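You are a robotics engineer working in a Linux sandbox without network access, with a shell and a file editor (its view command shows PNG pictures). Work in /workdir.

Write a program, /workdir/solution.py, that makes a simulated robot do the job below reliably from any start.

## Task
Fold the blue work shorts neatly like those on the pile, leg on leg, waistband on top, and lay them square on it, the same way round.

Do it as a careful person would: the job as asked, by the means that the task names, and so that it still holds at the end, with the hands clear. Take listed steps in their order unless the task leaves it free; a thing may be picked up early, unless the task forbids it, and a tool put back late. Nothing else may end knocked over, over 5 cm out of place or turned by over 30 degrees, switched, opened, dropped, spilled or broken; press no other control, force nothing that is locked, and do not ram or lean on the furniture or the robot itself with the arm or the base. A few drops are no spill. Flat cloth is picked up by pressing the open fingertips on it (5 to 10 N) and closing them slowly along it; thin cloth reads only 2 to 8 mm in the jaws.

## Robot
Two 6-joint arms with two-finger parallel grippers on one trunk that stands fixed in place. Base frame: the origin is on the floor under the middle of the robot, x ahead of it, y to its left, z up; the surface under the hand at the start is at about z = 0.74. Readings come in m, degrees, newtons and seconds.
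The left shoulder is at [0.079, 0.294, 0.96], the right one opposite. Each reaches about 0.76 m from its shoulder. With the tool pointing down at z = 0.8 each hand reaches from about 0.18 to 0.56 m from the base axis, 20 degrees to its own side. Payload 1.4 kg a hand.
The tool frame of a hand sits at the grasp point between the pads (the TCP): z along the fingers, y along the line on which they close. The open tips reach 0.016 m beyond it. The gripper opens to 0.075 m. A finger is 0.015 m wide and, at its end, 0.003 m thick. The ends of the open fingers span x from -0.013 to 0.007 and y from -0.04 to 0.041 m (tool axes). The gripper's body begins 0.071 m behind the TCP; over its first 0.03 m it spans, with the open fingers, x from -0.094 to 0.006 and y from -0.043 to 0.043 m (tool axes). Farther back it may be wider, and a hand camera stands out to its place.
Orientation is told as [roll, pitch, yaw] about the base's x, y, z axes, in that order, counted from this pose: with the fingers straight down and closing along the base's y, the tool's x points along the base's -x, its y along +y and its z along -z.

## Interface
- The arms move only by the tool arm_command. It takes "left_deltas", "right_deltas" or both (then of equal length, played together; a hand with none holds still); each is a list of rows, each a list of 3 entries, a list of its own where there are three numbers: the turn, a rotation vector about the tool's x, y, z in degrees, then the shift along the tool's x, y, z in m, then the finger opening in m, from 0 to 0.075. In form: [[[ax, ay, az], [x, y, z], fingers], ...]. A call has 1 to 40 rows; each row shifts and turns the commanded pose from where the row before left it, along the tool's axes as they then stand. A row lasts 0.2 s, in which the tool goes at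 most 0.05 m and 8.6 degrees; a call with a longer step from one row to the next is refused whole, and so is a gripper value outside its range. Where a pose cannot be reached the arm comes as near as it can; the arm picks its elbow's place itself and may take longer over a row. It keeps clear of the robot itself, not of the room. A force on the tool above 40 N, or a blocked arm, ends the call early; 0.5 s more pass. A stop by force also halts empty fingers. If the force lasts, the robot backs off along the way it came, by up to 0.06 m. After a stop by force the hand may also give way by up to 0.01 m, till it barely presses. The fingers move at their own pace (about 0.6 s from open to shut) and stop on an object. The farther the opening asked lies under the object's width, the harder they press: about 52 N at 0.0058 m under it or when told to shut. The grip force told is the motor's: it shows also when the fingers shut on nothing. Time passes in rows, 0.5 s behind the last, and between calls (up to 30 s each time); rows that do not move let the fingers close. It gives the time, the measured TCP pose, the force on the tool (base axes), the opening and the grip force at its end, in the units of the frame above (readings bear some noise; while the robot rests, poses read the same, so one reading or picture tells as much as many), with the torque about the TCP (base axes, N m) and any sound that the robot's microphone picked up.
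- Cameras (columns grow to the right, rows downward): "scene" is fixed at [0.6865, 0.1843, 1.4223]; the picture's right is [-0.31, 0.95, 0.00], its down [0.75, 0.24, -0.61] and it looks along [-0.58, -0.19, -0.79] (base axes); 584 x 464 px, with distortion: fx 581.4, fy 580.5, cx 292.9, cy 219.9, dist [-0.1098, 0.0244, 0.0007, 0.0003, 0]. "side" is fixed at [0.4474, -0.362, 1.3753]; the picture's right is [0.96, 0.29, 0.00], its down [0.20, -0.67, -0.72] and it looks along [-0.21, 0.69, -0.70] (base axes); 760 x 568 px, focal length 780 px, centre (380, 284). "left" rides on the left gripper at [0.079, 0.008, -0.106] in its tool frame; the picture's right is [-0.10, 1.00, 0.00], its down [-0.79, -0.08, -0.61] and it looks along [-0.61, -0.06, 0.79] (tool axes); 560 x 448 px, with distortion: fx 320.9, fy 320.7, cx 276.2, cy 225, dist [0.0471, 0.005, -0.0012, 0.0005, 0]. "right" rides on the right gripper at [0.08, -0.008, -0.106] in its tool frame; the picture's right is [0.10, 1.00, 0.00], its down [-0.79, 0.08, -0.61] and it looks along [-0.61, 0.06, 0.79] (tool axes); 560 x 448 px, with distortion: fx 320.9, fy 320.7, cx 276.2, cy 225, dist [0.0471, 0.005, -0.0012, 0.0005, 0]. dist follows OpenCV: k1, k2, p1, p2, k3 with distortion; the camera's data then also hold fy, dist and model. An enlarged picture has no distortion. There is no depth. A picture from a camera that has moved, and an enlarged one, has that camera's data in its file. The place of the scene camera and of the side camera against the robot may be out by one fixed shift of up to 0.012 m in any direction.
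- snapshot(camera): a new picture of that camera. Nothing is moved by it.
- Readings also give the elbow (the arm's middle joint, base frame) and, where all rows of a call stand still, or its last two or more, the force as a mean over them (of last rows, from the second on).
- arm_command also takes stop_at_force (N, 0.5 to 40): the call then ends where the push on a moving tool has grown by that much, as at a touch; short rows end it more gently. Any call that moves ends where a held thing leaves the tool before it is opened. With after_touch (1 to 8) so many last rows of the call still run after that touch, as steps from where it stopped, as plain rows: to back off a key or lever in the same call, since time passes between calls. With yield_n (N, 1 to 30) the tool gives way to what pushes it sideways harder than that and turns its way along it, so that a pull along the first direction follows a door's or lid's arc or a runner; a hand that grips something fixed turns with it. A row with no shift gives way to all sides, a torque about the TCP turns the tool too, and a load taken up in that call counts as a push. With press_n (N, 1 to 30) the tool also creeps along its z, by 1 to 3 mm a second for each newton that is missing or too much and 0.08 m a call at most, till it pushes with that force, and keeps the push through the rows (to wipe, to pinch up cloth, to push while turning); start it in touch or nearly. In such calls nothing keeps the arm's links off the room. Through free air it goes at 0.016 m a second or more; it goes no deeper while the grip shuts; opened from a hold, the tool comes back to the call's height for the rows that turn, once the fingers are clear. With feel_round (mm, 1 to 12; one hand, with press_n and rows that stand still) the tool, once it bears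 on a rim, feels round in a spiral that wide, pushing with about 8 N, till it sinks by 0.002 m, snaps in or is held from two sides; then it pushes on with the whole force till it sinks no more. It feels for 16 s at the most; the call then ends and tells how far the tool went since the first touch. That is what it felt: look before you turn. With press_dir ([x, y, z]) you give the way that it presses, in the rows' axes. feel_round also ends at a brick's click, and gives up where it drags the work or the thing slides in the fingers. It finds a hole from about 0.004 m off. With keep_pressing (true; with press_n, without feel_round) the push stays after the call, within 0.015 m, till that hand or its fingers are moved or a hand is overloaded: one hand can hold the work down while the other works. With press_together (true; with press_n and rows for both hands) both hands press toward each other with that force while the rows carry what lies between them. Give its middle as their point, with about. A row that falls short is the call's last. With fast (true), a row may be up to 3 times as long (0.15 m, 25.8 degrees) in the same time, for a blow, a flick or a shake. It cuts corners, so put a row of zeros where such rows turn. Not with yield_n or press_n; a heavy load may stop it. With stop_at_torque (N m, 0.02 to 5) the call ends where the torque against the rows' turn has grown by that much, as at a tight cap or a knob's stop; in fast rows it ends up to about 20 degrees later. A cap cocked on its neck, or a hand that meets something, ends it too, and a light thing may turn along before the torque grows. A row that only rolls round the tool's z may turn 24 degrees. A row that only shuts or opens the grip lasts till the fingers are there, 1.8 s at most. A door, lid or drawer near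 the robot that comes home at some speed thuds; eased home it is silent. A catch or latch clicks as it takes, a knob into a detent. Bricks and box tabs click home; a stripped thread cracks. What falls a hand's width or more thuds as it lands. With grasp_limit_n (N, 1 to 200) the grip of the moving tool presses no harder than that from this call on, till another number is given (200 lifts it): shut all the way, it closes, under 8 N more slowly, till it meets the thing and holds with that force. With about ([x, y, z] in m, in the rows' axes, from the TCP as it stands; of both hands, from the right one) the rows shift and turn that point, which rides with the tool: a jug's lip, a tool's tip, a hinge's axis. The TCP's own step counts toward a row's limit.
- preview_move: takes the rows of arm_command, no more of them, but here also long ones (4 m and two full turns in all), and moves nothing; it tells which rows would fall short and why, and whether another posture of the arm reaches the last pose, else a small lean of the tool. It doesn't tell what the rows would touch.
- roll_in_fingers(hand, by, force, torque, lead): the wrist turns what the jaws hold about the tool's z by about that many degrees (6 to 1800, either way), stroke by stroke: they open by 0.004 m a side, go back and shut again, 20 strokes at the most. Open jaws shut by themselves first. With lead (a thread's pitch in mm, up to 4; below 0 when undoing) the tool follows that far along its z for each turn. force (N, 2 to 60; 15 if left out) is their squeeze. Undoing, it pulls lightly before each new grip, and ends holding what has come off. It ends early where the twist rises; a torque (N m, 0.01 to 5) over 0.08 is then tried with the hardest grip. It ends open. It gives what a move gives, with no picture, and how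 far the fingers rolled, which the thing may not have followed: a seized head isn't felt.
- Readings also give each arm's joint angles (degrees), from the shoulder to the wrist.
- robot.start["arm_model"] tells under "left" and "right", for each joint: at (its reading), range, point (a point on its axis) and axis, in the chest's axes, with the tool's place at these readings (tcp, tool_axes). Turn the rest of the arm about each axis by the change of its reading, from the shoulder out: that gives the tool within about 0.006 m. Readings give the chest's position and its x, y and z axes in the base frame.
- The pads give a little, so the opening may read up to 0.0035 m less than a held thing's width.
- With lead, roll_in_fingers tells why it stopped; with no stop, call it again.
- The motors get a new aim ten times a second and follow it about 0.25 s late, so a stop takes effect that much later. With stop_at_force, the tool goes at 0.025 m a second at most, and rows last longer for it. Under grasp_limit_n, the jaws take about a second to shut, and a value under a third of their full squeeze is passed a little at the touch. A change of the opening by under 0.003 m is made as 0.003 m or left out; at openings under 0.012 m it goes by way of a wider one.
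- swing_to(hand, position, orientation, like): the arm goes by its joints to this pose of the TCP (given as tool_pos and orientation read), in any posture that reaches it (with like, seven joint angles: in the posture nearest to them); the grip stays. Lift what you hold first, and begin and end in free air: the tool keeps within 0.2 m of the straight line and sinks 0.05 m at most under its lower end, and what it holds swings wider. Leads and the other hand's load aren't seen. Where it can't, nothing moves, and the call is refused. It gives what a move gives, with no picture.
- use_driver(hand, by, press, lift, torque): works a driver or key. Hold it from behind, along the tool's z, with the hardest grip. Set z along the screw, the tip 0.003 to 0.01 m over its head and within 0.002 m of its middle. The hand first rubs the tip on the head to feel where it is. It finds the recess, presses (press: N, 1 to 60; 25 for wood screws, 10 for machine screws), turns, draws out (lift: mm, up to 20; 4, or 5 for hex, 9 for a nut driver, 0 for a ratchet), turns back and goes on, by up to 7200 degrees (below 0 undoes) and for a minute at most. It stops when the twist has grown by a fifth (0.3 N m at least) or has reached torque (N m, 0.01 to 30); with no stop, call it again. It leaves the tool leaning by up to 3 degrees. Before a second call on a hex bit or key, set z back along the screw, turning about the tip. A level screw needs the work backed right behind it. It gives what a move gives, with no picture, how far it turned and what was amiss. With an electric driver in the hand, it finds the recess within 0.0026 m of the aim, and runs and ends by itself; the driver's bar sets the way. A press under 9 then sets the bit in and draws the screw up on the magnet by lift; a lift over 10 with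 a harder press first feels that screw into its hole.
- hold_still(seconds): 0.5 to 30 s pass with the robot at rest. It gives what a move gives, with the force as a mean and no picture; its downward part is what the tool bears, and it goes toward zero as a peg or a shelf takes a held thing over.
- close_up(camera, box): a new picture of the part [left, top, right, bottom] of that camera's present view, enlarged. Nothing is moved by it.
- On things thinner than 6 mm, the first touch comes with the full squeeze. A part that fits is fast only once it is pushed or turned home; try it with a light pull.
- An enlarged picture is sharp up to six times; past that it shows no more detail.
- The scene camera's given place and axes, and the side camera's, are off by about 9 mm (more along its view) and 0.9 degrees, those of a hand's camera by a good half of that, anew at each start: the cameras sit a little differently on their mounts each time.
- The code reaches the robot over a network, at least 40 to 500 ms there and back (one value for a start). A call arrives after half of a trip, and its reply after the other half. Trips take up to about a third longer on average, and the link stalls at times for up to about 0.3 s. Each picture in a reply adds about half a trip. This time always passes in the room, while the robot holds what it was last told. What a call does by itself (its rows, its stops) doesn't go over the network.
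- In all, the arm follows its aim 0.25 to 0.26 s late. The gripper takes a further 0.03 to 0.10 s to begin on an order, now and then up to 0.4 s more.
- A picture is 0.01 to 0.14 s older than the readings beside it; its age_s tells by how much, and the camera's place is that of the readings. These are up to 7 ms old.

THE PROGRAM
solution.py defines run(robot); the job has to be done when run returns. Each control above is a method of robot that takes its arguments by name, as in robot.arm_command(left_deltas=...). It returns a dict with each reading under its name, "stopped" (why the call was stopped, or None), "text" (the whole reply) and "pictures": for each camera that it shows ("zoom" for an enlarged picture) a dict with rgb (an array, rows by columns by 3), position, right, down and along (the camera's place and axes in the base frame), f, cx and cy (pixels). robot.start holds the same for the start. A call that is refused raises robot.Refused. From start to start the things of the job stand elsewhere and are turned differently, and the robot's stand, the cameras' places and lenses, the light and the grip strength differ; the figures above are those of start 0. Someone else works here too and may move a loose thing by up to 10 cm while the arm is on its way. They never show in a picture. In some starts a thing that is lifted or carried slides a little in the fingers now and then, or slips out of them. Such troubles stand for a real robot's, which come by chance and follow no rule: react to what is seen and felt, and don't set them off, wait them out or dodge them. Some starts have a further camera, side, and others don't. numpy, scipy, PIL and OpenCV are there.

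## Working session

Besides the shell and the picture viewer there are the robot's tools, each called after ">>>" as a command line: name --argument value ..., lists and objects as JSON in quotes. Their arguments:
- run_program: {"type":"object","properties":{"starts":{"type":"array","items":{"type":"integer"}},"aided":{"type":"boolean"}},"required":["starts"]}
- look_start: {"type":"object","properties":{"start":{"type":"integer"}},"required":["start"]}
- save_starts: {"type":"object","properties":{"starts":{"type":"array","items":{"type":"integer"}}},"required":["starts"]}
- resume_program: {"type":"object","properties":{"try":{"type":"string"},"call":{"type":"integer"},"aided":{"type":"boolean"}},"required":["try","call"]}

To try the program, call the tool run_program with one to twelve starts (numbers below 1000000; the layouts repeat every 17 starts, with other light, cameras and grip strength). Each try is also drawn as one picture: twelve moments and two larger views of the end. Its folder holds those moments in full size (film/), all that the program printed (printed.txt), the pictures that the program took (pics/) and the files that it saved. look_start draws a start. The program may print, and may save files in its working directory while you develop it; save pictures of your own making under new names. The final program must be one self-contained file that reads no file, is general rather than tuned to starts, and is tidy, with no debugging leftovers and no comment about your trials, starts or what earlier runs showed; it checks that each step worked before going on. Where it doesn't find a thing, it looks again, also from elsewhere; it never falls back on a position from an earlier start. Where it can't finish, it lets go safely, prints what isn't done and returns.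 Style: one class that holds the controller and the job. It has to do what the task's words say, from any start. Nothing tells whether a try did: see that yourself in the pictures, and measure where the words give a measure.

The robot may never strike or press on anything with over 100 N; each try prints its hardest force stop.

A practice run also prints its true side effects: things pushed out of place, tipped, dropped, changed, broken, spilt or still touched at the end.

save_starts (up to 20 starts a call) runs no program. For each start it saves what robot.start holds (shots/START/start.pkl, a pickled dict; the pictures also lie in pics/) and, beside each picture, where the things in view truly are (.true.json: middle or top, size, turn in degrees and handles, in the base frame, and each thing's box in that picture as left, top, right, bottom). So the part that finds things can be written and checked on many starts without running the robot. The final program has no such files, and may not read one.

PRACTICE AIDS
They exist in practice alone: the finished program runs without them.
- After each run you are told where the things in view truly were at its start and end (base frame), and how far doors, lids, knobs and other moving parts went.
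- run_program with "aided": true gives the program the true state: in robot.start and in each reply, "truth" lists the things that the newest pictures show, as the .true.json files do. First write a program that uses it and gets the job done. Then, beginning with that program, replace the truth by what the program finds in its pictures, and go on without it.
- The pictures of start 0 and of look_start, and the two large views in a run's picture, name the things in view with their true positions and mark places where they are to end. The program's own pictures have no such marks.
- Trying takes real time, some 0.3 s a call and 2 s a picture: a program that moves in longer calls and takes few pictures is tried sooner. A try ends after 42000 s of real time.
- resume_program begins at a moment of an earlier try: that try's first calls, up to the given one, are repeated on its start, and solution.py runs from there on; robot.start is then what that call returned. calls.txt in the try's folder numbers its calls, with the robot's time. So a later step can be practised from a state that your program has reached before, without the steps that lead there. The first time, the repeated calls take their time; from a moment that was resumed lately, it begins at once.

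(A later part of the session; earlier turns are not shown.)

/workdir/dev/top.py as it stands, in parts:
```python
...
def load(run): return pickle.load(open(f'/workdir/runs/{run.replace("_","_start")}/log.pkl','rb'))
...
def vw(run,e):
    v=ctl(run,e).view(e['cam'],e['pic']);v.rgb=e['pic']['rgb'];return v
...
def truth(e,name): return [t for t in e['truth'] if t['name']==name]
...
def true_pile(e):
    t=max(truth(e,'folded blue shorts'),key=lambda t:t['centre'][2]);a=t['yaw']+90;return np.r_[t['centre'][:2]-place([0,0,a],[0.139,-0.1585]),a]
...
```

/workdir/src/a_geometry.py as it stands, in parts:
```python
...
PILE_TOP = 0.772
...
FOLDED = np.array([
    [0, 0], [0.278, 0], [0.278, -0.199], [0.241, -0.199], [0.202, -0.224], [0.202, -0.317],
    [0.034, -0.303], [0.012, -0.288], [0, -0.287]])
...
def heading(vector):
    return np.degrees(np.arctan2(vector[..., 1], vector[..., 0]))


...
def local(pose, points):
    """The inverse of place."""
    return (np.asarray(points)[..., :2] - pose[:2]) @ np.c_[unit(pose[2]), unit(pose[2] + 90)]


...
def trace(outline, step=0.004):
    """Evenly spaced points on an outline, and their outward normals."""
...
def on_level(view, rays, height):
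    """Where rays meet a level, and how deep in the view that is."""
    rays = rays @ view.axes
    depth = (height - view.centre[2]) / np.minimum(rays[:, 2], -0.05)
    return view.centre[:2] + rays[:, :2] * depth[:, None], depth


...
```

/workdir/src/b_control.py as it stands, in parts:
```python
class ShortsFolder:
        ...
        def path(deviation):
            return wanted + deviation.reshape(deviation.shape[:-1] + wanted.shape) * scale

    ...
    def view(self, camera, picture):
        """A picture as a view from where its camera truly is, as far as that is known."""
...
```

View /workdir/tmp/a.png

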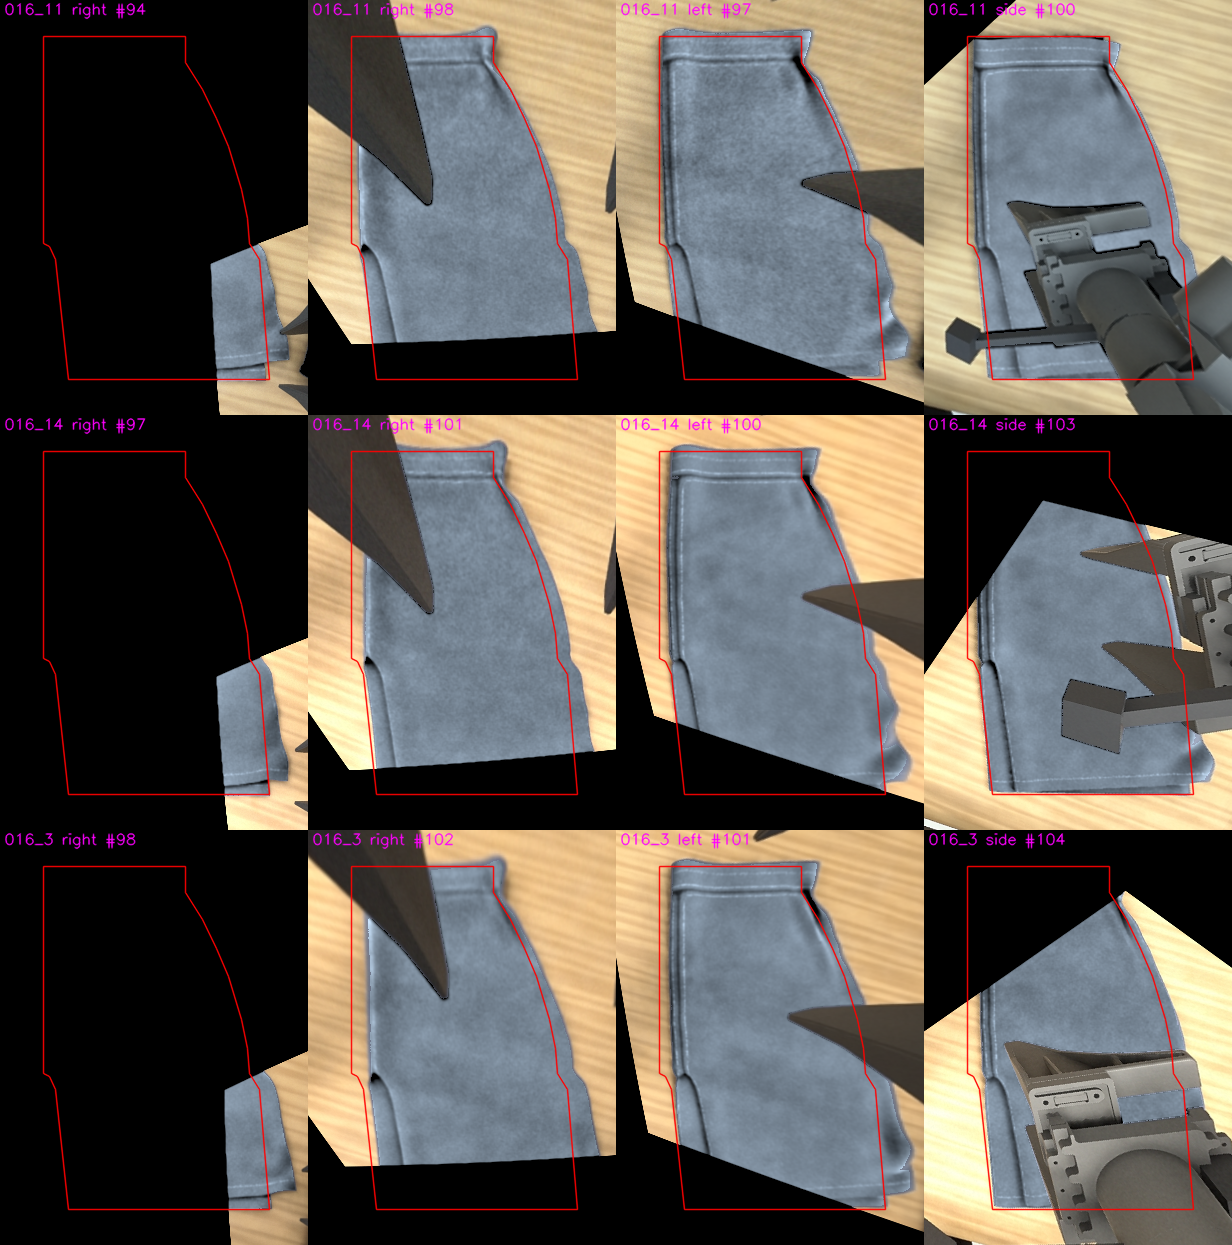

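```bash
cd /workdir && cat >> src/a_geometry.py <<'EOF'


def overhang(view, pose):
    """How far cloth sticks out beyond a folded pair at pose: left, far, right and near."""
    edges = local(pose, on_level(view, view.edges, PILE_TOP + 0.008)[0])
    points, normals = trace(FOLDED)
    distance, near = cKDTree(points).query(edges)
    beyond = ((edges - points[near]) * normals[near]).sum(1)
    sides = np.round(heading(normals[near]) / -90 + 1) % 4
    beyond = [np.sort(beyond[(sides == side) & (distance < 0.12)]) for side in range(4)]
    return np.array([each[-4] if len(each) > 8 else np.nan for each in beyond])
EOF
cat > tmp/t2.py <<'EOF'
import sys;sys.path.insert(0,'dev')
from top import *
np.set_printoptions(suppress=True,precision=0,linewidth=200)
for b,ss in (('015',(0,2,7,5,11,8,1,4,13)),('016',(0,5,8,11,3,15,14,4,1))):
  for s in ss:
    run=f'{b}_{s}';L=load(run);e=[e for e in L if e['cam']=='right'][-1];v=vw(run,e);p=true_pile(e);t=truth(e,'blue work shorts')[0];K=1000*local(p,t['corners']+t['own_corners'])
    print(run,1000*overhang(v,e['pile']),1000*overhang(v,p),'true left %.0f far %.0f near %.0f'%(K[:,1].max(),K[:,0].max()-278,-K[:,0].min()))
EOF
sed -i 's/^\n\n\n\ndef overhang/\n\ndef overhang/' src/a_geometry.py; tail -25 src/a_geometry.py | head -14; OMP_NUM_THREADS=1 python3 tmp/t2.py
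```

```text
    keep = passing.min(1, initial=1) > 0.045
    view.edges, view.beside = view.edges[keep], view.beside[keep]
    return view


def towed(pose, point, shift):
    """Where a folded pair comes to lie when one point of it is pulled by a small shift."""
    here = place(pose, point)
    lever = here - place(pose, FOLDED_MIDDLE)
    turn = (lever[0] * shift[1] - lever[1] * shift[0]) / (lever @ lever + 0.01)
    angle = pose[2] + np.degrees(turn)
    return np.r_[here + shift - place([0, 0, angle], point), angle]


015_0 [nan 18.  8. -2.] [nan 15.  7.  1.] true left 16 far 28 near -22
015_2 [26. 16.  5.  5.] [30. 15.  1.  6.] true left 26 far 18 near -19
015_7 [ 9. 19. 13. -1.] [ 5. 14. 14.  4.] true left 7 far 11 near -18
015_5 [ 2. 20. 14. -2.] [ 7. 17.  9.  1.] true left 5 far 16 near -21
015_11 [18. 23. 12.  5.] [25. 18. 14.  6.] true left 31 far 19 near -19
015_8 [nan 12. 20.  1.] [nan 16. 21. -4.] true left 4 far 13 near -21
015_1 [19. 10.  3.  2.] [nan  8. 10.  3.] true left 19 far 14 near -10
015_4 [nan  1.  2. 22.] [nan -2.  0. 25.] true left 50 far -19 near 21
015_13 [ -7.  -8. -10.  nan] [ -4. -10. -13.  nan] true left 53 far -9 near 43
016_0 [7. 8. 1. 8.] [ 6. 11. -1. 12.] true left 5 far 7 near -11
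016_5 [ 3. 13.  9. 18.] [ 2. 14. 10. 22.] true left -4 far 11 near 5
016_8 [26.  2. -8. 12.] [24.  6. -7.  9.] true left 30 far 12 near -0
016_11 [12. -2.  9. 11.] [18. -2.  1. 11.] true left 11 far 4 near 1
016_3 [25.  4. -8. 12.] [20.  4. -5. 12.] true left 24 far 6 near -4
016_15 [18.  0. -6. 16.] [ 18.  -6. -10.  22.] true left 18 far 8 near -7
016_14 [ 3.  0. -5. 22.] [ 2.  1. -6. 22.] true left 4 far -2 near 3
016_4 [-1. -2. -9. 37.] [  2.  -6. -13.  40.] true left 35 far -18 near 29
016_1 [18.  1. -3. 26.] [10. -0.  4. 26.] true left 25 far -7 near 16
```

```bash
cd /workdir; ls; ls dev src; cat src/a_geometry.py
```

```text
dev
pics
runs
shots
solution.py
src
start0
tmp
tools_mont.py
dev:
build.py
calib_an.py
cam.py
core.py
crop.py
ctl.py
ctl2.py
dry.sh
e1.py
e2.py
e3.py
e4.py
e5.py
e6.py
e7.py
e8.py
ed.py
fake.py
fake2.py
fake3.py
fitc.py
fitc2.py
fitc3.py
kin.py
kin2.py
laydat.py
lib0.py
lib1.py
lp.py
mk.py
mont.py
orth.py
plans.py
plans2.py
spy.py
src_015
stage.py
top.py
v1.py
v2.py
vis1.py
vis2.py

src:
a_geometry.py
b_control.py
c_job.py
"""Fold the work shorts leg on leg, then across, and lay them square on the pile.

A hand's state is [x, y, z of the fingertips, yaw, lean across the jaws, lean along them].
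A pose on the table is [x, y, heading]. Lengths are in m, angles in degrees.
"""
from types import SimpleNamespace

import cv2
import numpy as np
from scipy.linalg import block_diag
from scipy.optimize import least_squares
from scipy.spatial import cKDTree
from scipy.spatial.transform import Rotation as Rot

HANDS = ("left", "right")
LEFT, RIGHT = 0, 1
BOTH = (LEFT, RIGHT)
FIXED = ("scene", "side")
OPEN = 0.075
TABLE = 0.742  # top of one layer of cloth on the table
PILE_TOP = 0.772
# Heights at which a camera sees a thing's outline: on the near side, and on the far side.
HALVED_EDGES = (0.743, 0.748)
PILE_EDGES = (0.744, 0.767)

# Outlines, clockwise: along from the hems to the waistband, and to the left of the centre seam.
HALF = np.array([
    [0.19, 0], [0.186, 0.009], [0.168, 0.017], [0, 0.0355], [0, 0.317], [0.168, 0.303],
    [0.19, 0.288], [0.225, 0.286], [0.265, 0.277], [0.325, 0.259], [0.365, 0.243],
    [0.405, 0.223], [0.443, 0.199], [0.48, 0.199], [0.48, 0]])
SPREAD = np.r_[HALF, HALF[-2:0:-1] * [1, -1]]
HALVED = HALF[::-1] * [1, -1]
CROSS = 0.2  # where the second fold runs
# A folded pair, from the corner where its two folds meet.
FOLDED = np.array([
    [0, 0], [0.278, 0], [0.278, -0.199], [0.241, -0.199], [0.202, -0.224], [0.202, -0.317],
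    [0.034, -0.303], [0.012, -0.288], [0, -0.287]])
FOLDED_MIDDLE = np.array([0.09, -0.14])

# States of both hands from which the table is first looked at.
SURVEY = np.array([
    [[0.31, 0.28, 0.93, 34, -27, -15], [0.34, -0.27, 1.04, 100, -28, 5]],
    [[0.28, 0.02, 0.96, 45, -19, 6], [0.37, -0.44, 0.93, 49, 14, 34]],
    [[0.30, 0.02, 0.92, -94, 19, 0], [0.30, -0.42, 1.0, -60, 0, 12]],
    [[0.32, 0.45, 0.95, -32, -12, 20], [0.32, 0.0, 0.93, -48, 15, 10]],
    [[0.43, 0.37, 1.0, -78, 8, 24], [0.37, -0.38, 0.98, 49, 10, 30]]])
# The way of a held edge over the centre seam: across and up, in shares of its distance from it.
ARC = np.array([[0.62, 0.62], [0.35, 0.86], [0.03, 1], [-0.17, 0.88], [-0.45, 0.66],
                [-0.74, 0.43], [-0.92, 0.23], [-0.99, 0.07]])
# Smoothing strokes on the halved shorts: where the other hand holds, from, to, and jaw opening.
STROKES = (([0.22, -0.035], [0.33, -0.125], [0.33, -0.3], OPEN),
           ([0.22, -0.035], [0.2, -0.155], [0.2, -0.33], OPEN),
           ([0.11, -0.09], [0.075, -0.225], [0.02, -0.35], 0.045))
# The way of the held cross fold down to the pile: the length that still hangs, how far the
# pair has still to be drawn, and the share of the slant at which it is laid.
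LAY = np.array([[0.305, 0.025, 1], [0.25, 0.025, 1], [0.19, 0.025, 1], [0.13, 0.025, 1],
                [0.078, 0.022, 0.7], [0.042, 0.014, 0.35], [0.02, 0.003, 0]])

# The robot's shape, as balls [x, y, z, radius] on upper arm, forearm, wrist and hand.
DOWN = np.diag([-1.0, 1.0, -1.0])
TIPS = np.array([-0.003, 0, 0.016])
SHOULDERS = np.array([[0.06, 0.3, 0.96], [0.06, -0.3, 0.96]])
ARM_BALLS = np.array([
    [0, 0, 0.255, 0.055], [-0.007, 0, 0.157, 0.052], [-0.049, 0, 0.03, 0.081],
    [-0.034, 0, 0.125, 0.036], [-0.014, 0, 0.192, 0.037], [0, 0, 0.253, 0.052],
    [-0.066, 0, 0.074, 0.037], [0.025, 0, 0.076, 0.025]])
HAND_BALLS = np.array([
    [-0.045, 0, -0.155, 0.034], [-0.043, 0, -0.198, 0.031], [-0.084, 0.051, -0.062, 0.014],
    [-0.084, -0.051, -0.062, 0.014], [-0.015, 0.035, -0.09, 0.016], [-0.015, -0.035, -0.09, 0.016],
    [0.097, 0, -0.12, 0.008], [0.048, 0, -0.125, 0.01], [0.08, 0, -0.108, 0.02],
    [-0.05, 0, -0.06, 0.015], [0, 0.04, -0.012, 0.01], [0, -0.04, -0.012, 0.01]])
BALLS = np.r_[ARM_BALLS, HAND_BALLS]
BALL_LINK = np.array([0, 0, 1, 1, 1, 1, 2, 2] + [3] * len(HAND_BALLS))
MARGIN = 0.02

# Spread of the errors that the survey measures.
JOINT_SIGMA = np.radians([0.7, 0.7, 0.7, 3.5, 3.5, 3.5])
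SHIFT_SIGMA = 0.005
MOUNT_SIGMA = np.radians(0.6)
FIXED_SIGMA = np.array([0.012, 0.012, 0.012, 0.007, 0.007, 0.007])
UNKNOWNS = 36  # twelve for each arm and six for each fixed camera


def unit(angle):
    return np.array([np.cos(np.radians(angle)), np.sin(np.radians(angle))])


def heading(vector):
    return np.degrees(np.arctan2(vector[..., 1], vector[..., 0]))


def place(pose, points):
    """Points of a thing that lies at pose, in base coordinates."""
    return np.asarray(points, float) @ [unit(pose[2]), unit(pose[2] + 90)] + pose[:2]


def local(pose, points):
    """The inverse of place."""
    return (np.asarray(points)[..., :2] - pose[:2]) @ np.c_[unit(pose[2]), unit(pose[2] + 90)]


def half_width(along):
    return np.interp(along, *HALF[4:-1].T)


def trace(outline, step=0.004):
    """Evenly spaced points on an outline, and their outward normals."""
    points, normals = [], []
    for a, b in zip(outline, np.roll(outline, -1, 0)):
        length = np.linalg.norm(b - a)
        n = int(np.ceil(length / step))
        points.append(a + np.outer((np.arange(n) + 0.5) / n, b - a))
        normals.append(np.tile([a[1] - b[1], b[0] - a[0]], (n, 1)) / length)
    return np.concatenate(points), np.concatenate(normals)


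def raised(states, height):
    return states + height * np.array([0, 0, 1, 0, 0, 0])


def rotation(vectors):
    return Rot.from_rotvec(vectors.reshape(-1, 3)).as_matrix().reshape(vectors.shape + (3,))


def tool_axes(states):
    angles = states[..., 3:].reshape(-1, 3) * [1, 1, -1]
    axes = Rot.from_euler("ZXY", angles, degrees=True).as_matrix() @ DOWN
    return axes.reshape(states.shape[:-1] + (3, 3))


def state_of(tips, axes):
    return np.r_[tips, Rot.from_matrix(axes @ DOWN).as_euler("ZXY", degrees=True) * [1, 1, -1]]


def box_distance(offsets, half_sizes):
    outside = np.abs(offsets) - half_sizes
    return np.linalg.norm(np.maximum(outside, 0), axis=-1) + np.minimum(outside.max(-1), 0)


def linkage(hand, tips, axes):
    """Inverse kinematics: origins and axes of the links, and the room left in each joint."""
    upper, fore, neck = 0.264, 0.2522, 0.074
    up = np.array([0, 0, 1.0])
    tcp = tips - axes @ TIPS
    wrist = tcp - axes @ [0.0434, 0, 0.1665] - SHOULDERS[hand]
    azimuth = np.arctan2(wrist[..., 1], wrist[..., 0])
    out = np.stack([np.cos(azimuth), np.sin(azimuth), 0 * azimuth], -1)
    side = np.cross(up, out)
    fingers = axes[..., 2]
    pitch = np.arctan2((fingers * out).sum(-1), fingers[..., 2]) % (2 * np.pi)
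    far = (wrist * out).sum(-1) - 0.02 - neck * np.sin(pitch)
    high = wrist[..., 2] - neck * np.cos(pitch)
    span = np.hypot(far, high)
    bend = np.arccos(np.clip((span ** 2 - upper ** 2 - fore ** 2) / (2 * upper * fore), -1, 1))
    lift = np.arctan2(far, high) - np.arctan2(fore * np.sin(bend), upper + fore * np.cos(bend))
    origins, frames = [SHOULDERS[hand] + 0.02 * out], []
    for angle, length in ((lift, upper), (lift + bend, fore), (pitch, neck)):
        along = np.sin(angle)[..., None] * out + np.cos(angle)[..., None] * up
        frames.append(np.stack([np.cross(side, along), side, along], -1))
        origins.append(origins[-1] + length * along)
    elbow = np.degrees(bend) + 13.77
    nod = np.degrees(pitch - lift) - elbow
    sway = np.degrees(np.arcsin(np.clip((fingers * side).sum(-1), -1, 1)))
    roll = heading(np.einsum("...i,...ij->...j", frames[2][..., 0], axes))
    room = np.stack([125 - np.abs(np.degrees(azimuth)), np.degrees(lift) + 70, 170 - elbow,
                     89 - np.abs(nod), 87 - np.abs(sway), 120 - np.abs(roll)], -1)
    return SimpleNamespace(
        origins=np.stack(origins[:3] + [tcp], -2), frames=np.stack(frames + [axes], -3),
        pivots=np.stack([SHOULDERS[hand] + 0 * out] + origins + origins[3:], -2),
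        hinges=np.stack([up + 0 * out, side, side, side, frames[2][..., 0], fingers], -2),
        room=np.concatenate([0.003 * room, 0.523 - span[..., None]], -1))


def jacobian(hand, tips, axes):
    """Turn and shift of the fingertips for each radian of each joint."""
    arm = linkage(hand, tips, axes)
    shift = np.cross(arm.hinges, tips[..., None, :] - arm.pivots)
    return np.concatenate([arm.hinges, shift], -1).swapaxes(-1, -2)


def trunk_distance(centres):
    """Distance from the robot's platform and from the feet of its arms."""
    platform = box_distance(centres - [-0.2, 0, 0.834], [0.362, 0.427, 0.04])
    foot = np.abs(centres - [0.06, 0, 0.92]) - [0, 0.3, 0.06]
    foot[..., 2] = np.maximum(foot[..., 2], 0)
    return np.minimum(platform, np.linalg.norm(foot, axis=-1) - 0.065)


def project(view, points):
    """Pixels at which a camera sees these points; far outside where it can't see them."""
    seen = (points - view.centre) @ view.axes.T
    flat = seen[:, :2] / np.maximum(seen[:, 2:], 1e-3)
    x, y = flat.T
    r2 = x * x + y * y
    k1, k2, p1, p2, k3 = view.distortion
    bent = flat * (1 + r2 * (k1 + r2 * (k2 + r2 * k3)))[:, None]
    bent += np.c_[2 * p1 * x * y + p2 * (r2 + 2 * x * x), p1 * (r2 + 2 * y * y) + 2 * p2 * x * y]
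    pixels = bent * np.diag(view.lens)[:2] + view.lens[:2, 2]
    pixels[(seen[:, 2] < 0.01) | (r2 > 2.5)] = -1e4
    return pixels


def rays_at(view, pixels):
    """Directions, in the camera's axes, of these pixels."""
    if not len(pixels):
        return np.zeros((0, 3))
    flat = cv2.undistortPoints(pixels.reshape(-1, 1, 2), view.lens, view.distortion)[:, 0]
    return np.c_[flat, np.ones(len(flat))]


def look_up(mask, pixels):
    column, row = np.round(pixels).astype(int).T
    inside = (column >= 0) & (row >= 0) & (column < mask.shape[1]) & (row < mask.shape[0])
    return inside & mask[np.clip(row, 0, mask.shape[0] - 1), np.clip(column, 0, mask.shape[1] - 1)]


def blueness(image):
    return (image[..., 2] - image[..., 0]) / (image[..., 2] + image[..., 0] + 10)


def make_view(picture):
    """A picture's camera, where it shows blue cloth and bare table, and the edges between them."""
    image = cv2.GaussianBlur(picture["rgb"], (0, 0), 0.9).astype(np.float32)
    blue, bright = blueness(image), image.max(2)
    green = (image[..., 1] - image[..., 2]) / (image[..., 1] + image[..., 2] + 10)
    cloth = (blue > 0.11) & (green < -0.03)
    wood = (blue < -0.1) & (image[..., 0] > image[..., 1])
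    if wood.any():
        wood &= bright > 0.42 * np.percentile(bright[wood], 70)
    view = SimpleNamespace(
        lens=np.array([[picture["f"], 0, picture["cx"]],
                       [0, picture.get("fy", picture["f"]), picture["cy"]], [0, 0, 1.0]]),
        distortion=np.array(picture.get("dist", np.zeros(5)), float),
        axes=np.array([picture["right"], picture["down"], picture["along"]]),
        centre=np.array(picture["position"], float),
        cloth=cloth, wood=wood, bright=bright)
    solid = (blue > 0) & (cv2.dilate(cloth.astype(np.uint8), np.ones((5, 5))) > 0)
    solid = cv2.morphologyEx(solid.astype(np.uint8), cv2.MORPH_OPEN, np.ones((3, 3)))
    rim = solid > cv2.erode(solid, cv2.getStructuringElement(cv2.MORPH_CROSS, (3, 3)))
    slope_y, slope_x = np.gradient(cv2.GaussianBlur(solid.astype(np.float32), (0, 0), 2.5))
    normals = -np.c_[slope_x[rim], slope_y[rim]]
    normals /= np.linalg.norm(normals, axis=1, keepdims=True) + 1e-9
    pixels = np.argwhere(rim)[:, ::-1] + 0.5 * normals
    clean = look_up(wood, pixels + 4 * normals) & look_up(cloth, pixels - 4 * normals)
    pixels, normals = pixels[clean][::3], normals[clean][::3]
    view.edges = rays_at(view, pixels)
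    view.beside = rays_at(view, pixels + np.c_[normals[:, 1], -normals[:, 0]])
    return view


def nudged(view, error):
    """The view with its camera turned about its pivot by error[:3] and shifted by error[3:]."""
    turn = rotation(error[:3])
    centre = view.pivot + turn @ (view.centre - view.pivot) + error[3:]
    changes = dict(axes=view.axes @ turn.T, centre=centre, pivot=view.pivot + error[3:])
    return SimpleNamespace(**{**vars(view), **changes})


def on_level(view, rays, height):
    """Where rays meet a level, and how deep in the view that is."""
    rays = rays @ view.axes
    depth = (height - view.centre[2]) / np.minimum(rays[:, 2], -0.05)
    return view.centre[:2] + rays[:, :2] * depth[:, None], depth


def search(views, outline, height, headings, leftmost=0.7):
    """The pose at which an outline best covers cloth that has bare table around it."""
    cell = 0.008
    xs, ys = np.arange(0, 1, cell), np.arange(-1.1, leftmost + 0.08, cell)
    grid = np.stack(np.meshgrid(xs, ys, [height], indexing="ij"), -1).reshape(-1, 3)
    votes = np.zeros(len(grid), np.float32)
    for view in views:
        pixels = project(view, grid)
        votes += look_up(view.cloth, pixels).astype(int) - look_up(view.wood, pixels)
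    votes = np.clip(votes, -1, 1).reshape(len(xs), len(ys))
    found = []
    for angle in headings:
        corners = place([0, 0, angle], outline)
        origin = corners.min(0) - 5 * cell
        corners = np.round((corners - origin) / cell).astype(np.int32)
        shape = cv2.fillPoly(np.zeros(corners.max(0) + 6, np.float32), [corners[:, ::-1]], 1)
        shape = 3 * shape - 2 * cv2.dilate(shape, np.ones((9, 9)))
        scores = cv2.matchTemplate(votes, shape, cv2.TM_CCORR)
        i, j = np.unravel_index(scores.argmax(), scores.shape)
        found.append((scores[i, j], xs[i] - origin[0], ys[j] - origin[1], angle))
    return np.array(max(found)[1:])


def fit(views, outline, pose, heights=(TABLE, TABLE), part=None, doubt=(0.05, 10), learn=False):
    """Match an outline, or a part of it, with the edges in the views.

    heights are those of the edges that face a camera and of those that face away. With learn,
    the errors of arms and cameras are found too. The result has the pose, these errors, the
    share of the outline that was seen, and the share that lies on bare table instead of cloth.
    """
    points, normals = trace(outline)
    if part is not None:
        keep = part(points)
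        points, normals = points[keep], normals[keep]
    tree = cKDTree(np.c_[points, 0.06 * normals])
    spread = np.array([doubt[0], doubt[0], doubt[1]])
    shared = 3 + UNKNOWNS * learn
    x = np.zeros(shared + 6 * len(views))
    steps = np.r_[1e-4, 1e-4, 0.01, np.full(6, 1e-4)]

    def lay(view, rays, height, change):
        ground, depth = on_level(nudged(view, change[3:]), rays, height)
        return local(pose + change[:3], ground), depth

    gates = np.array([0.06, 0.04, 0.025, 0.015, 0.01, 0.007])
    for gate in np.repeat(gates[gates <= max(1.3 * doubt[0], 0.025)], 2):
        hessian, gradient, matched, settled = np.eye(len(x)), x.copy(), [np.ones((1, 2))], []
        for i, view in enumerate(views):
            basis = np.zeros((9, len(x)))
            basis[:3, :3] = np.diag(spread)
            basis[3:, 3:shared] = view.errors[:, :shared - 3]
            basis[3:, shared + 6 * i:shared + 6 * i + 6] = np.diag(view.noise)
            change = basis @ x
            settled.append(nudged(view, change[3:]))
            edges, depth = lay(view, view.edges, heights[0], change)
            tangent = lay(view, view.beside, heights[0], change)[0] - edges
            outward = tangent[:, ::-1] * [1, -1]
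            outward /= np.linalg.norm(outward, axis=1, keepdims=True) + 1e-12
            sight = edges - local(pose + change[:3], view.centre)
            height = np.where((outward * sight).sum(1) < 0, *heights)
            edges = lay(view, view.edges, height, change)[0]
            near = tree.query(np.c_[edges, 0.06 * outward])[1]
            good = np.linalg.norm(edges - points[near], axis=1) < gate + 0.002
            good &= ((outward * normals[near]).sum(1) > 0.5) & (depth < 1.2)
            near, depth = near[good], depth[good]
            laid = [lay(view, view.edges[good], height[good], change + step)[0]
                    for step in np.r_[[np.zeros(9)], np.diag(steps)]]
            gaps = ((np.array(laid) - points[near]) * normals[near]).sum(-1)
            slope = (gaps[1:] - gaps[0]).T / steps @ basis
            weight = 150 * depth / view.lens[0, 0] / (0.0015 + 0.003 * depth) ** 2
            weight /= 1 + (3 * gaps[0] / gate) ** 2
            hessian += slope.T @ (slope * weight[:, None])
            gradient += slope.T @ (weight * gaps[0])
            matched.append(edges[good])
        x -= np.linalg.solve(hessian, gradient)
    pose = pose + spread * x[:3]
    seen = (cKDTree(np.concatenate(matched)).query(points)[0] < 0.008).mean()
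    inner = np.c_[place(pose, points - 0.023 * normals), np.full(len(points), heights[1])]
    bare = max(look_up(view.wood, project(view, inner)).mean() for view in settled)
    return SimpleNamespace(pose=pose, errors=x[3:shared], seen=seen, bare=bare)


def without(view, points):
    """The view without the edges whose rays pass near these points."""
    rays = view.edges @ view.axes
    rays /= np.linalg.norm(rays, axis=1, keepdims=True)
    passing = np.linalg.norm(np.cross(rays[:, None], points - view.centre), axis=-1)
    keep = passing.min(1, initial=1) > 0.045
    view.edges, view.beside = view.edges[keep], view.beside[keep]
    return view


def towed(pose, point, shift):
    """Where a folded pair comes to lie when one point of it is pulled by a small shift."""
    here = place(pose, point)
    lever = here - place(pose, FOLDED_MIDDLE)
    turn = (lever[0] * shift[1] - lever[1] * shift[0]) / (lever @ lever + 0.01)
    angle = pose[2] + np.degrees(turn)
    return np.r_[here + shift - place([0, 0, angle], point), angle]




def overhang(view, pose):
    """How far cloth sticks out beyond a folded pair at pose: left, far, right and near."""
    edges = local(pose, on_level(view, view.edges, PILE_TOP + 0.008)[0])
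    points, normals = trace(FOLDED)
    distance, near = cKDTree(points).query(edges)
    beyond = ((edges - points[near]) * normals[near]).sum(1)
    sides = np.round(heading(normals[near]) / -90 + 1) % 4
    beyond = [np.sort(beyond[(sides == side) & (distance < 0.12)]) for side in range(4)]
    return np.array([each[-4] if len(each) > 8 else np.nan for each in beyond])
```

```bash
cd /workdir; cat src/b_control.py
```

```text
class ShortsFolder:
    def __init__(self, robot):
        self.robot = robot
        self.last = robot.start
        self.grip = [OPEN, OPEN]
        self.bias = np.zeros(UNKNOWNS)
        self.anchor = [jacobian(hand, *self.reading(hand))[3:] for hand in BOTH]
        self.mount = np.zeros((2, 3))
        self.pile = None

    # Where the hands are, as read and in truth.

    def reading(self, hand):
        name = HANDS[hand]
        axes = Rot.from_euler("xyz", self.last[name + "_orientation"], degrees=True).as_matrix()
        return self.last[name + "_tool_pos"] + axes @ DOWN @ TIPS, axes @ DOWN

    def arm_errors(self, hand, tips, axes):
        """How each unknown turns the hand about its fingertips and shifts them."""
        joints = jacobian(hand, tips, axes)
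        joints[..., 3:, :] -= self.anchor[hand]
        errors = np.zeros(joints.shape[:-1] + (UNKNOWNS,))
        errors[..., 12 * hand:12 * hand + 6] = joints * JOINT_SIGMA
        errors[..., 3:, 12 * hand + 6:12 * hand + 9] = SHIFT_SIGMA * np.eye(3)
        return errors

    def now(self):
        """The true states of both hands."""
        states = []
        for hand in BOTH:
            tips, axes = self.reading(hand)
            error = self.arm_errors(hand, tips, axes) @ self.bias
            states.append(state_of(tips + error[3:], rotation(error[:3]) @ axes))
        return np.array(states)

    def as_read(self, hand, states, rounds=4):
        """The fingertips and axes that the robot reads when the hand is truly in these states."""
        true_tips, true_axes = states[..., :3], tool_axes(states)
        tips, axes = true_tips, true_axes
        for _ in range(rounds):
            error = self.arm_errors(hand, tips, axes) @ self.bias
            tips, axes = true_tips - error[..., 3:], rotation(-error[..., :3]) @ true_axes
        return tips, axes

    def holds(self, hand):
        return self.grip[hand] == 0 and self.last[HANDS[hand] + "_grip_width"] > 0.0008

    # Planning.

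    def clearances(self, states, headroom):
        """What is left to the joints' limits, the robot itself, the table and the pile."""
        gaps, arms = [], []
        for hand in BOTH:
            own = states[..., hand, :]
            arm = linkage(hand, *self.as_read(hand, own, rounds=2))
            centres = arm.origins[..., BALL_LINK, :] + np.einsum(
                "...kij,kj->...ki", arm.frames[..., BALL_LINK, :, :], BALLS[:, :3])
            true = own[..., None, :3] + (HAND_BALLS[:, :3] - TIPS) @ tool_axes(own).swapaxes(-1, -2)
            body, radii = true[..., :-2, :], HAND_BALLS[:-2, 3]
            nearest = [trunk_distance(centres[..., 6:, :]) - BALLS[6:, 3] + 0.003,
                       trunk_distance(true) - HAND_BALLS[:, 3] + 0.012,
                       body[..., 2] - radii - TABLE - headroom + MARGIN]
            if self.pile is not None:
                offsets = np.concatenate([local(self.pile, body), body[..., 2:] - PILE_TOP], -1)
                middle, half_sizes = [0.139, -0.158, -0.1], [0.139, 0.158, 0.1]
                nearest.append(box_distance(offsets - middle, half_sizes) - radii + 0.005)
            gaps += [arm.room] + [gap.min(-1, keepdims=True) for gap in nearest]
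            arms.append(centres)
        apart = np.linalg.norm(arms[0][..., None, :] - arms[1][..., None, :, :], axis=-1)
        gaps.append((apart - BALLS[:, 3, None] - BALLS[:, 3]).min(-1) - 0.006)
        return np.concatenate(gaps, -1)

    def plan(self, wanted, weights, smooth=0.0, tie=None, headroom=0.015):
        """The clear path nearest to the wanted one, both as [step, hand, state].

        weights are the costs of a centimetre or a degree of deviation, smooth those of a change
        in the deviation from step to step, and tie gives further terms to be kept near zero.
        """
        wanted = np.array(wanted, float)
        n = len(wanted)
        scale = np.array([0.01, 0.01, 0.01, 1, 1, 1])
        change = np.kron(np.diff(np.eye(n), axis=0), np.eye(12))
        change *= np.broadcast_to(smooth, (n - 1, 2, 6)).reshape(-1, 1)
        stiffness = change.T @ change + np.diag(np.broadcast_to(weights, wanted.shape).ravel() ** 2)
        probes = 0.05 * np.tile(np.eye(13, 12, -1), n)

        def path(deviation):
            return wanted + deviation.reshape(deviation.shape[:-1] + wanted.shape) * scale

        def faults(deviation):
            terms = gain * np.maximum(MARGIN - self.clearances(path(deviation), headroom), 0)
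            return terms if tie is None else np.concatenate([terms, tie(path(deviation))], -1)

        def cost(deviation):
            return deviation @ stiffness @ deviation + (faults(deviation) ** 2).sum()

        x = np.zeros(12 * n)
        for gain in (6e2, 2e3, 8e3):
            damping, least = 0.3, cost(x)
            for _ in range(30):
                terms = faults(x + probes)
                slope = (terms[1:] - terms[0]).transpose(1, 2, 0) / 0.05
                hessian = stiffness + block_diag(*(slope.transpose(0, 2, 1) @ slope))
                gradient = stiffness @ x + np.einsum("imk,im->ik", slope, terms[0]).ravel()
                gained = 0
                for _ in range(8):
                    trial = x - np.linalg.solve(hessian + damping * np.eye(len(x)), gradient)
                    gained = least - cost(trial)
                    if gained > 0:
                        x, least, damping = trial, least - gained, damping / 3
                        break
                    damping *= 4
                if gained <= 2e-3 * least:
                    break
        return path(x)

    def plan_hands(self, hands, wanted, weights, headroom=0.015):
        """The states in which these hands are as near to wanted as they can be; others stay."""
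        moving = np.isin(BOTH, hands)[:, None]
        wanted = np.where(moving, wanted, self.now())
        return self.plan([wanted], np.where(moving, weights, 300), headroom=headroom)[0]

    # Moving.

    def send(self, rows, openings, hands, **options):
        """One call of arm_command. Tells whether all of its rows were played."""
        for hand in hands:
            tips, axes = self.reading(hand)
            tcp, deltas = tips - axes @ TIPS, []
            for tips, turned, opening in zip(*self.as_read(hand, rows[:, hand]), openings):
                turn = Rot.from_matrix(axes.T @ turned).as_rotvec(degrees=True)
                shift = axes.T @ (tips - turned @ TIPS - tcp)
                deltas.append([turn.tolist(), shift.tolist(), float(opening[hand])])
                tcp, axes = tips - turned @ TIPS, turned
            options[HANDS[hand] + "_deltas"] = deltas
            self.grip[hand] = openings[-1][hand]
        self.last = self.robot.arm_command(**options)
        return not self.last["stopped"] and "out of reach" not in self.last["text"]

    def play(self, path, hands=BOTH, speed=0.04, opening=None, settle=0, **options):
        """Go through the states of a path. After a stop that met nothing, go on to the rest."""
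        path, hands = np.array(path), list(hands)
        openings = self.grip.copy() if opening is None else [opening] * 2
        stops = 0
        while True:
            rows, ahead, here = [], [], self.now()
            for i, there in enumerate(path):
                far = np.linalg.norm(there[hands, :3] - here[hands, :3], axis=1).max()
                turn = tool_axes(here[hands]).swapaxes(1, 2) @ tool_axes(there[hands])
                n = int(max(far / speed, np.degrees(Rot.from_matrix(turn).magnitude().max()) / 7)) + 1
                rows += list(np.linspace(here, there, n + 1)[1:])
                ahead += [i] * n
                here = there
            rows = np.array(rows + [here] * settle)[:40]
            complete = self.send(rows, [openings] * len(rows), hands, **options)
            if complete and len(ahead) <= 40:
                return
            stops += not complete
            if stops > 3 or "force" in (self.last["stopped"] or ""):
                raise RuntimeError("an arm was stopped on its way")
            off = np.abs((rows - self.now())[:len(ahead), hands] * [1, 1, 1, 0.002, 0.002, 0.002])
            reached = ahead[min(off.sum((1, 2)).argmin() + 1, len(ahead) - 1)]
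            path = path[min(reached + (stops > 1), len(path) - 1):]

    def make_good(self, states, hands=BOTH):
        """Make up for what the arms' sag and friction have left of the way to states."""
        for _ in range(2):
            if np.abs(self.now() - states)[list(hands), :3].max() > 0.005:
                self.play([states], hands, settle=1)

    def travel(self, goal, hands=BOTH, opening=None, height=0.84):
        """Go to goal through free air, not lower than height on the way."""
        start = self.now()
        moving = np.isin(BOTH, hands)
        share = np.clip(np.linspace(-0.125, 1.125, 9), 0, 1)[:, None, None] * moving[:, None]
        wanted = start + (np.array(goal) - start) * share
        wanted[1:-1, moving, 2] = np.maximum(wanted[1:-1, moving, 2], height)
        weights = np.tile([0.5, 0.5, 2, 0.2, 0.2, 0.2], (9, 2, 1))
        weights[[1, -2], :, :2] = 3
        weights[[0, -1]] = weights[:, ~moving] = 300
        path = self.plan(wanted, weights, [1, 1, 1, 0.4, 0.4, 0.4])
        self.play(path[1:], hands, 0.044, opening, settle=1)

    def press(self, hand, force, rows=None, openings=None):
        """Play rows with one hand while it pushes straight down."""
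        rows = np.array([self.now()] * 3) if rows is None else rows
        openings = [self.grip[hand]] * len(rows) if openings is None else openings
        down = -tool_axes(self.now()[hand])[2]
        return self.send(rows, np.c_[openings, openings], [hand], press_n=force,
                         press_dir=down.tolist())

    def touch(self, hand, states, force):
        """Bring the fingertips down on the cloth at states, until they sink no more."""
        self.play([raised(states, 0.008)], [hand], 0.025, settle=1)
        for _ in range(4):
            before = self.now()[hand, 2]
            self.press(hand, force)
            height = self.now()[hand, 2]
            if before - height < 0.003 or height < states[hand, 2] - 0.003 < before - 0.006:
                return

    def gather(self, hand, force, fixed_finger=0):
        """Shut the jaws slowly along the cloth. The left (1) or right (-1) finger may stay put."""
        for _ in range(3):
            width, states = self.last[HANDS[hand] + "_grip_width"], self.now()
            openings = np.r_[np.arange(width - 0.005, 0.011, -0.005), 0]
            rows = np.array([states] * len(openings))
            travel = np.maximum(width - np.maximum(openings, 0.006), 0) / 2 * fixed_finger
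            rows[:, hand, :2] += np.outer(travel, unit(states[hand, 3] + 90))
            rows[1:-1:2, hand, :2] += 0.0004 * unit(states[hand, 3])
            if self.press(hand, force, rows, openings):
                break
        return self.holds(hand)

    def rise(self, hands, height=0.06):
        path = raised(self.now(), height * np.outer([0.3, 1], np.isin(BOTH, hands))[..., None])
        weights = np.where(np.isin(BOTH, hands)[:, None], [1, 1, 5, 0.3, 0.3, 0.3], 300)
        self.play(self.plan(path, weights), hands, 0.03)

    # Seeing.

    def view(self, camera, picture):
        """A picture as a view from where its camera truly is, as far as that is known."""
        view = make_view(picture)
        view.camera = camera
        if camera in HANDS:
            hand = HANDS.index(camera)
            view.pivot, view.tool = self.reading(hand)
            view.centre = view.centre + view.tool @ self.mount[hand]
            view.errors = self.arm_errors(hand, view.pivot, view.tool)
            view.errors[:3, 12 * hand + 9:12 * hand + 12] = MOUNT_SIGMA * view.tool
            view.noise = np.array([0.005, 0.005, 0.005, 0.002, 0.002, 0.002])
        else:
            view.pivot = view.centre
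            view.errors = FIXED_SIGMA[:, None] * np.eye(6, UNKNOWNS, 24 + 6 * FIXED.index(camera))
            view.noise = np.array([0.002, 0.002, 0.002, 0.001, 0.001, 0.001])
        return nudged(view, view.errors @ self.bias)

    def look(self, *cameras):
        cameras = [c for c in cameras or HANDS + FIXED if c in self.robot.start["pictures"]]
        return [self.view(c, self.robot.snapshot(camera=c)["pictures"][c]) for c in cameras]

    def mount_shift(self, views):
        """How far a hand's camera sits from its told place, judged by the open fingertips."""
        view = views[0]
        corners = np.array([[0.007, side * (OPEN / 2 + 0.0028), 0.016] for side in (-1, 1)])
        corners = view.pivot + (corners - TIPS) @ view.tool.T
        # Only the fingers are dark in all the pictures.
        bright = np.sort([each.bright for each in views], axis=0)[-2]
        found = []
        for left, top in np.round(project(view, corners)).astype(int) - 60:
            patch = bright[top:top + 120, left:left + 120]
            dark = patch < (np.percentile(patch, 1) + np.percentile(patch[:20], 15)) / 2
            dark = cv2.morphologyEx(dark.astype(np.uint8), cv2.MORPH_OPEN, np.ones((3, 3)))
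            count, labels, stats, _ = cv2.connectedComponentsWithStats(dark)
            if count < 2:
                return np.zeros(3)
            rows, columns = np.nonzero(labels == 1 + stats[1:, cv2.CC_STAT_AREA].argmax())
            found.append([left + columns[rows < rows.min() + 3].mean(), top + rows.min()])
        result = least_squares(lambda d: (project(view, corners - view.tool @ d) - found).ravel(),
                               np.zeros(3), x_scale=0.001)
        return result.x if result.cost < 15 and np.linalg.norm(result.x) < 0.03 else np.zeros(3)
```

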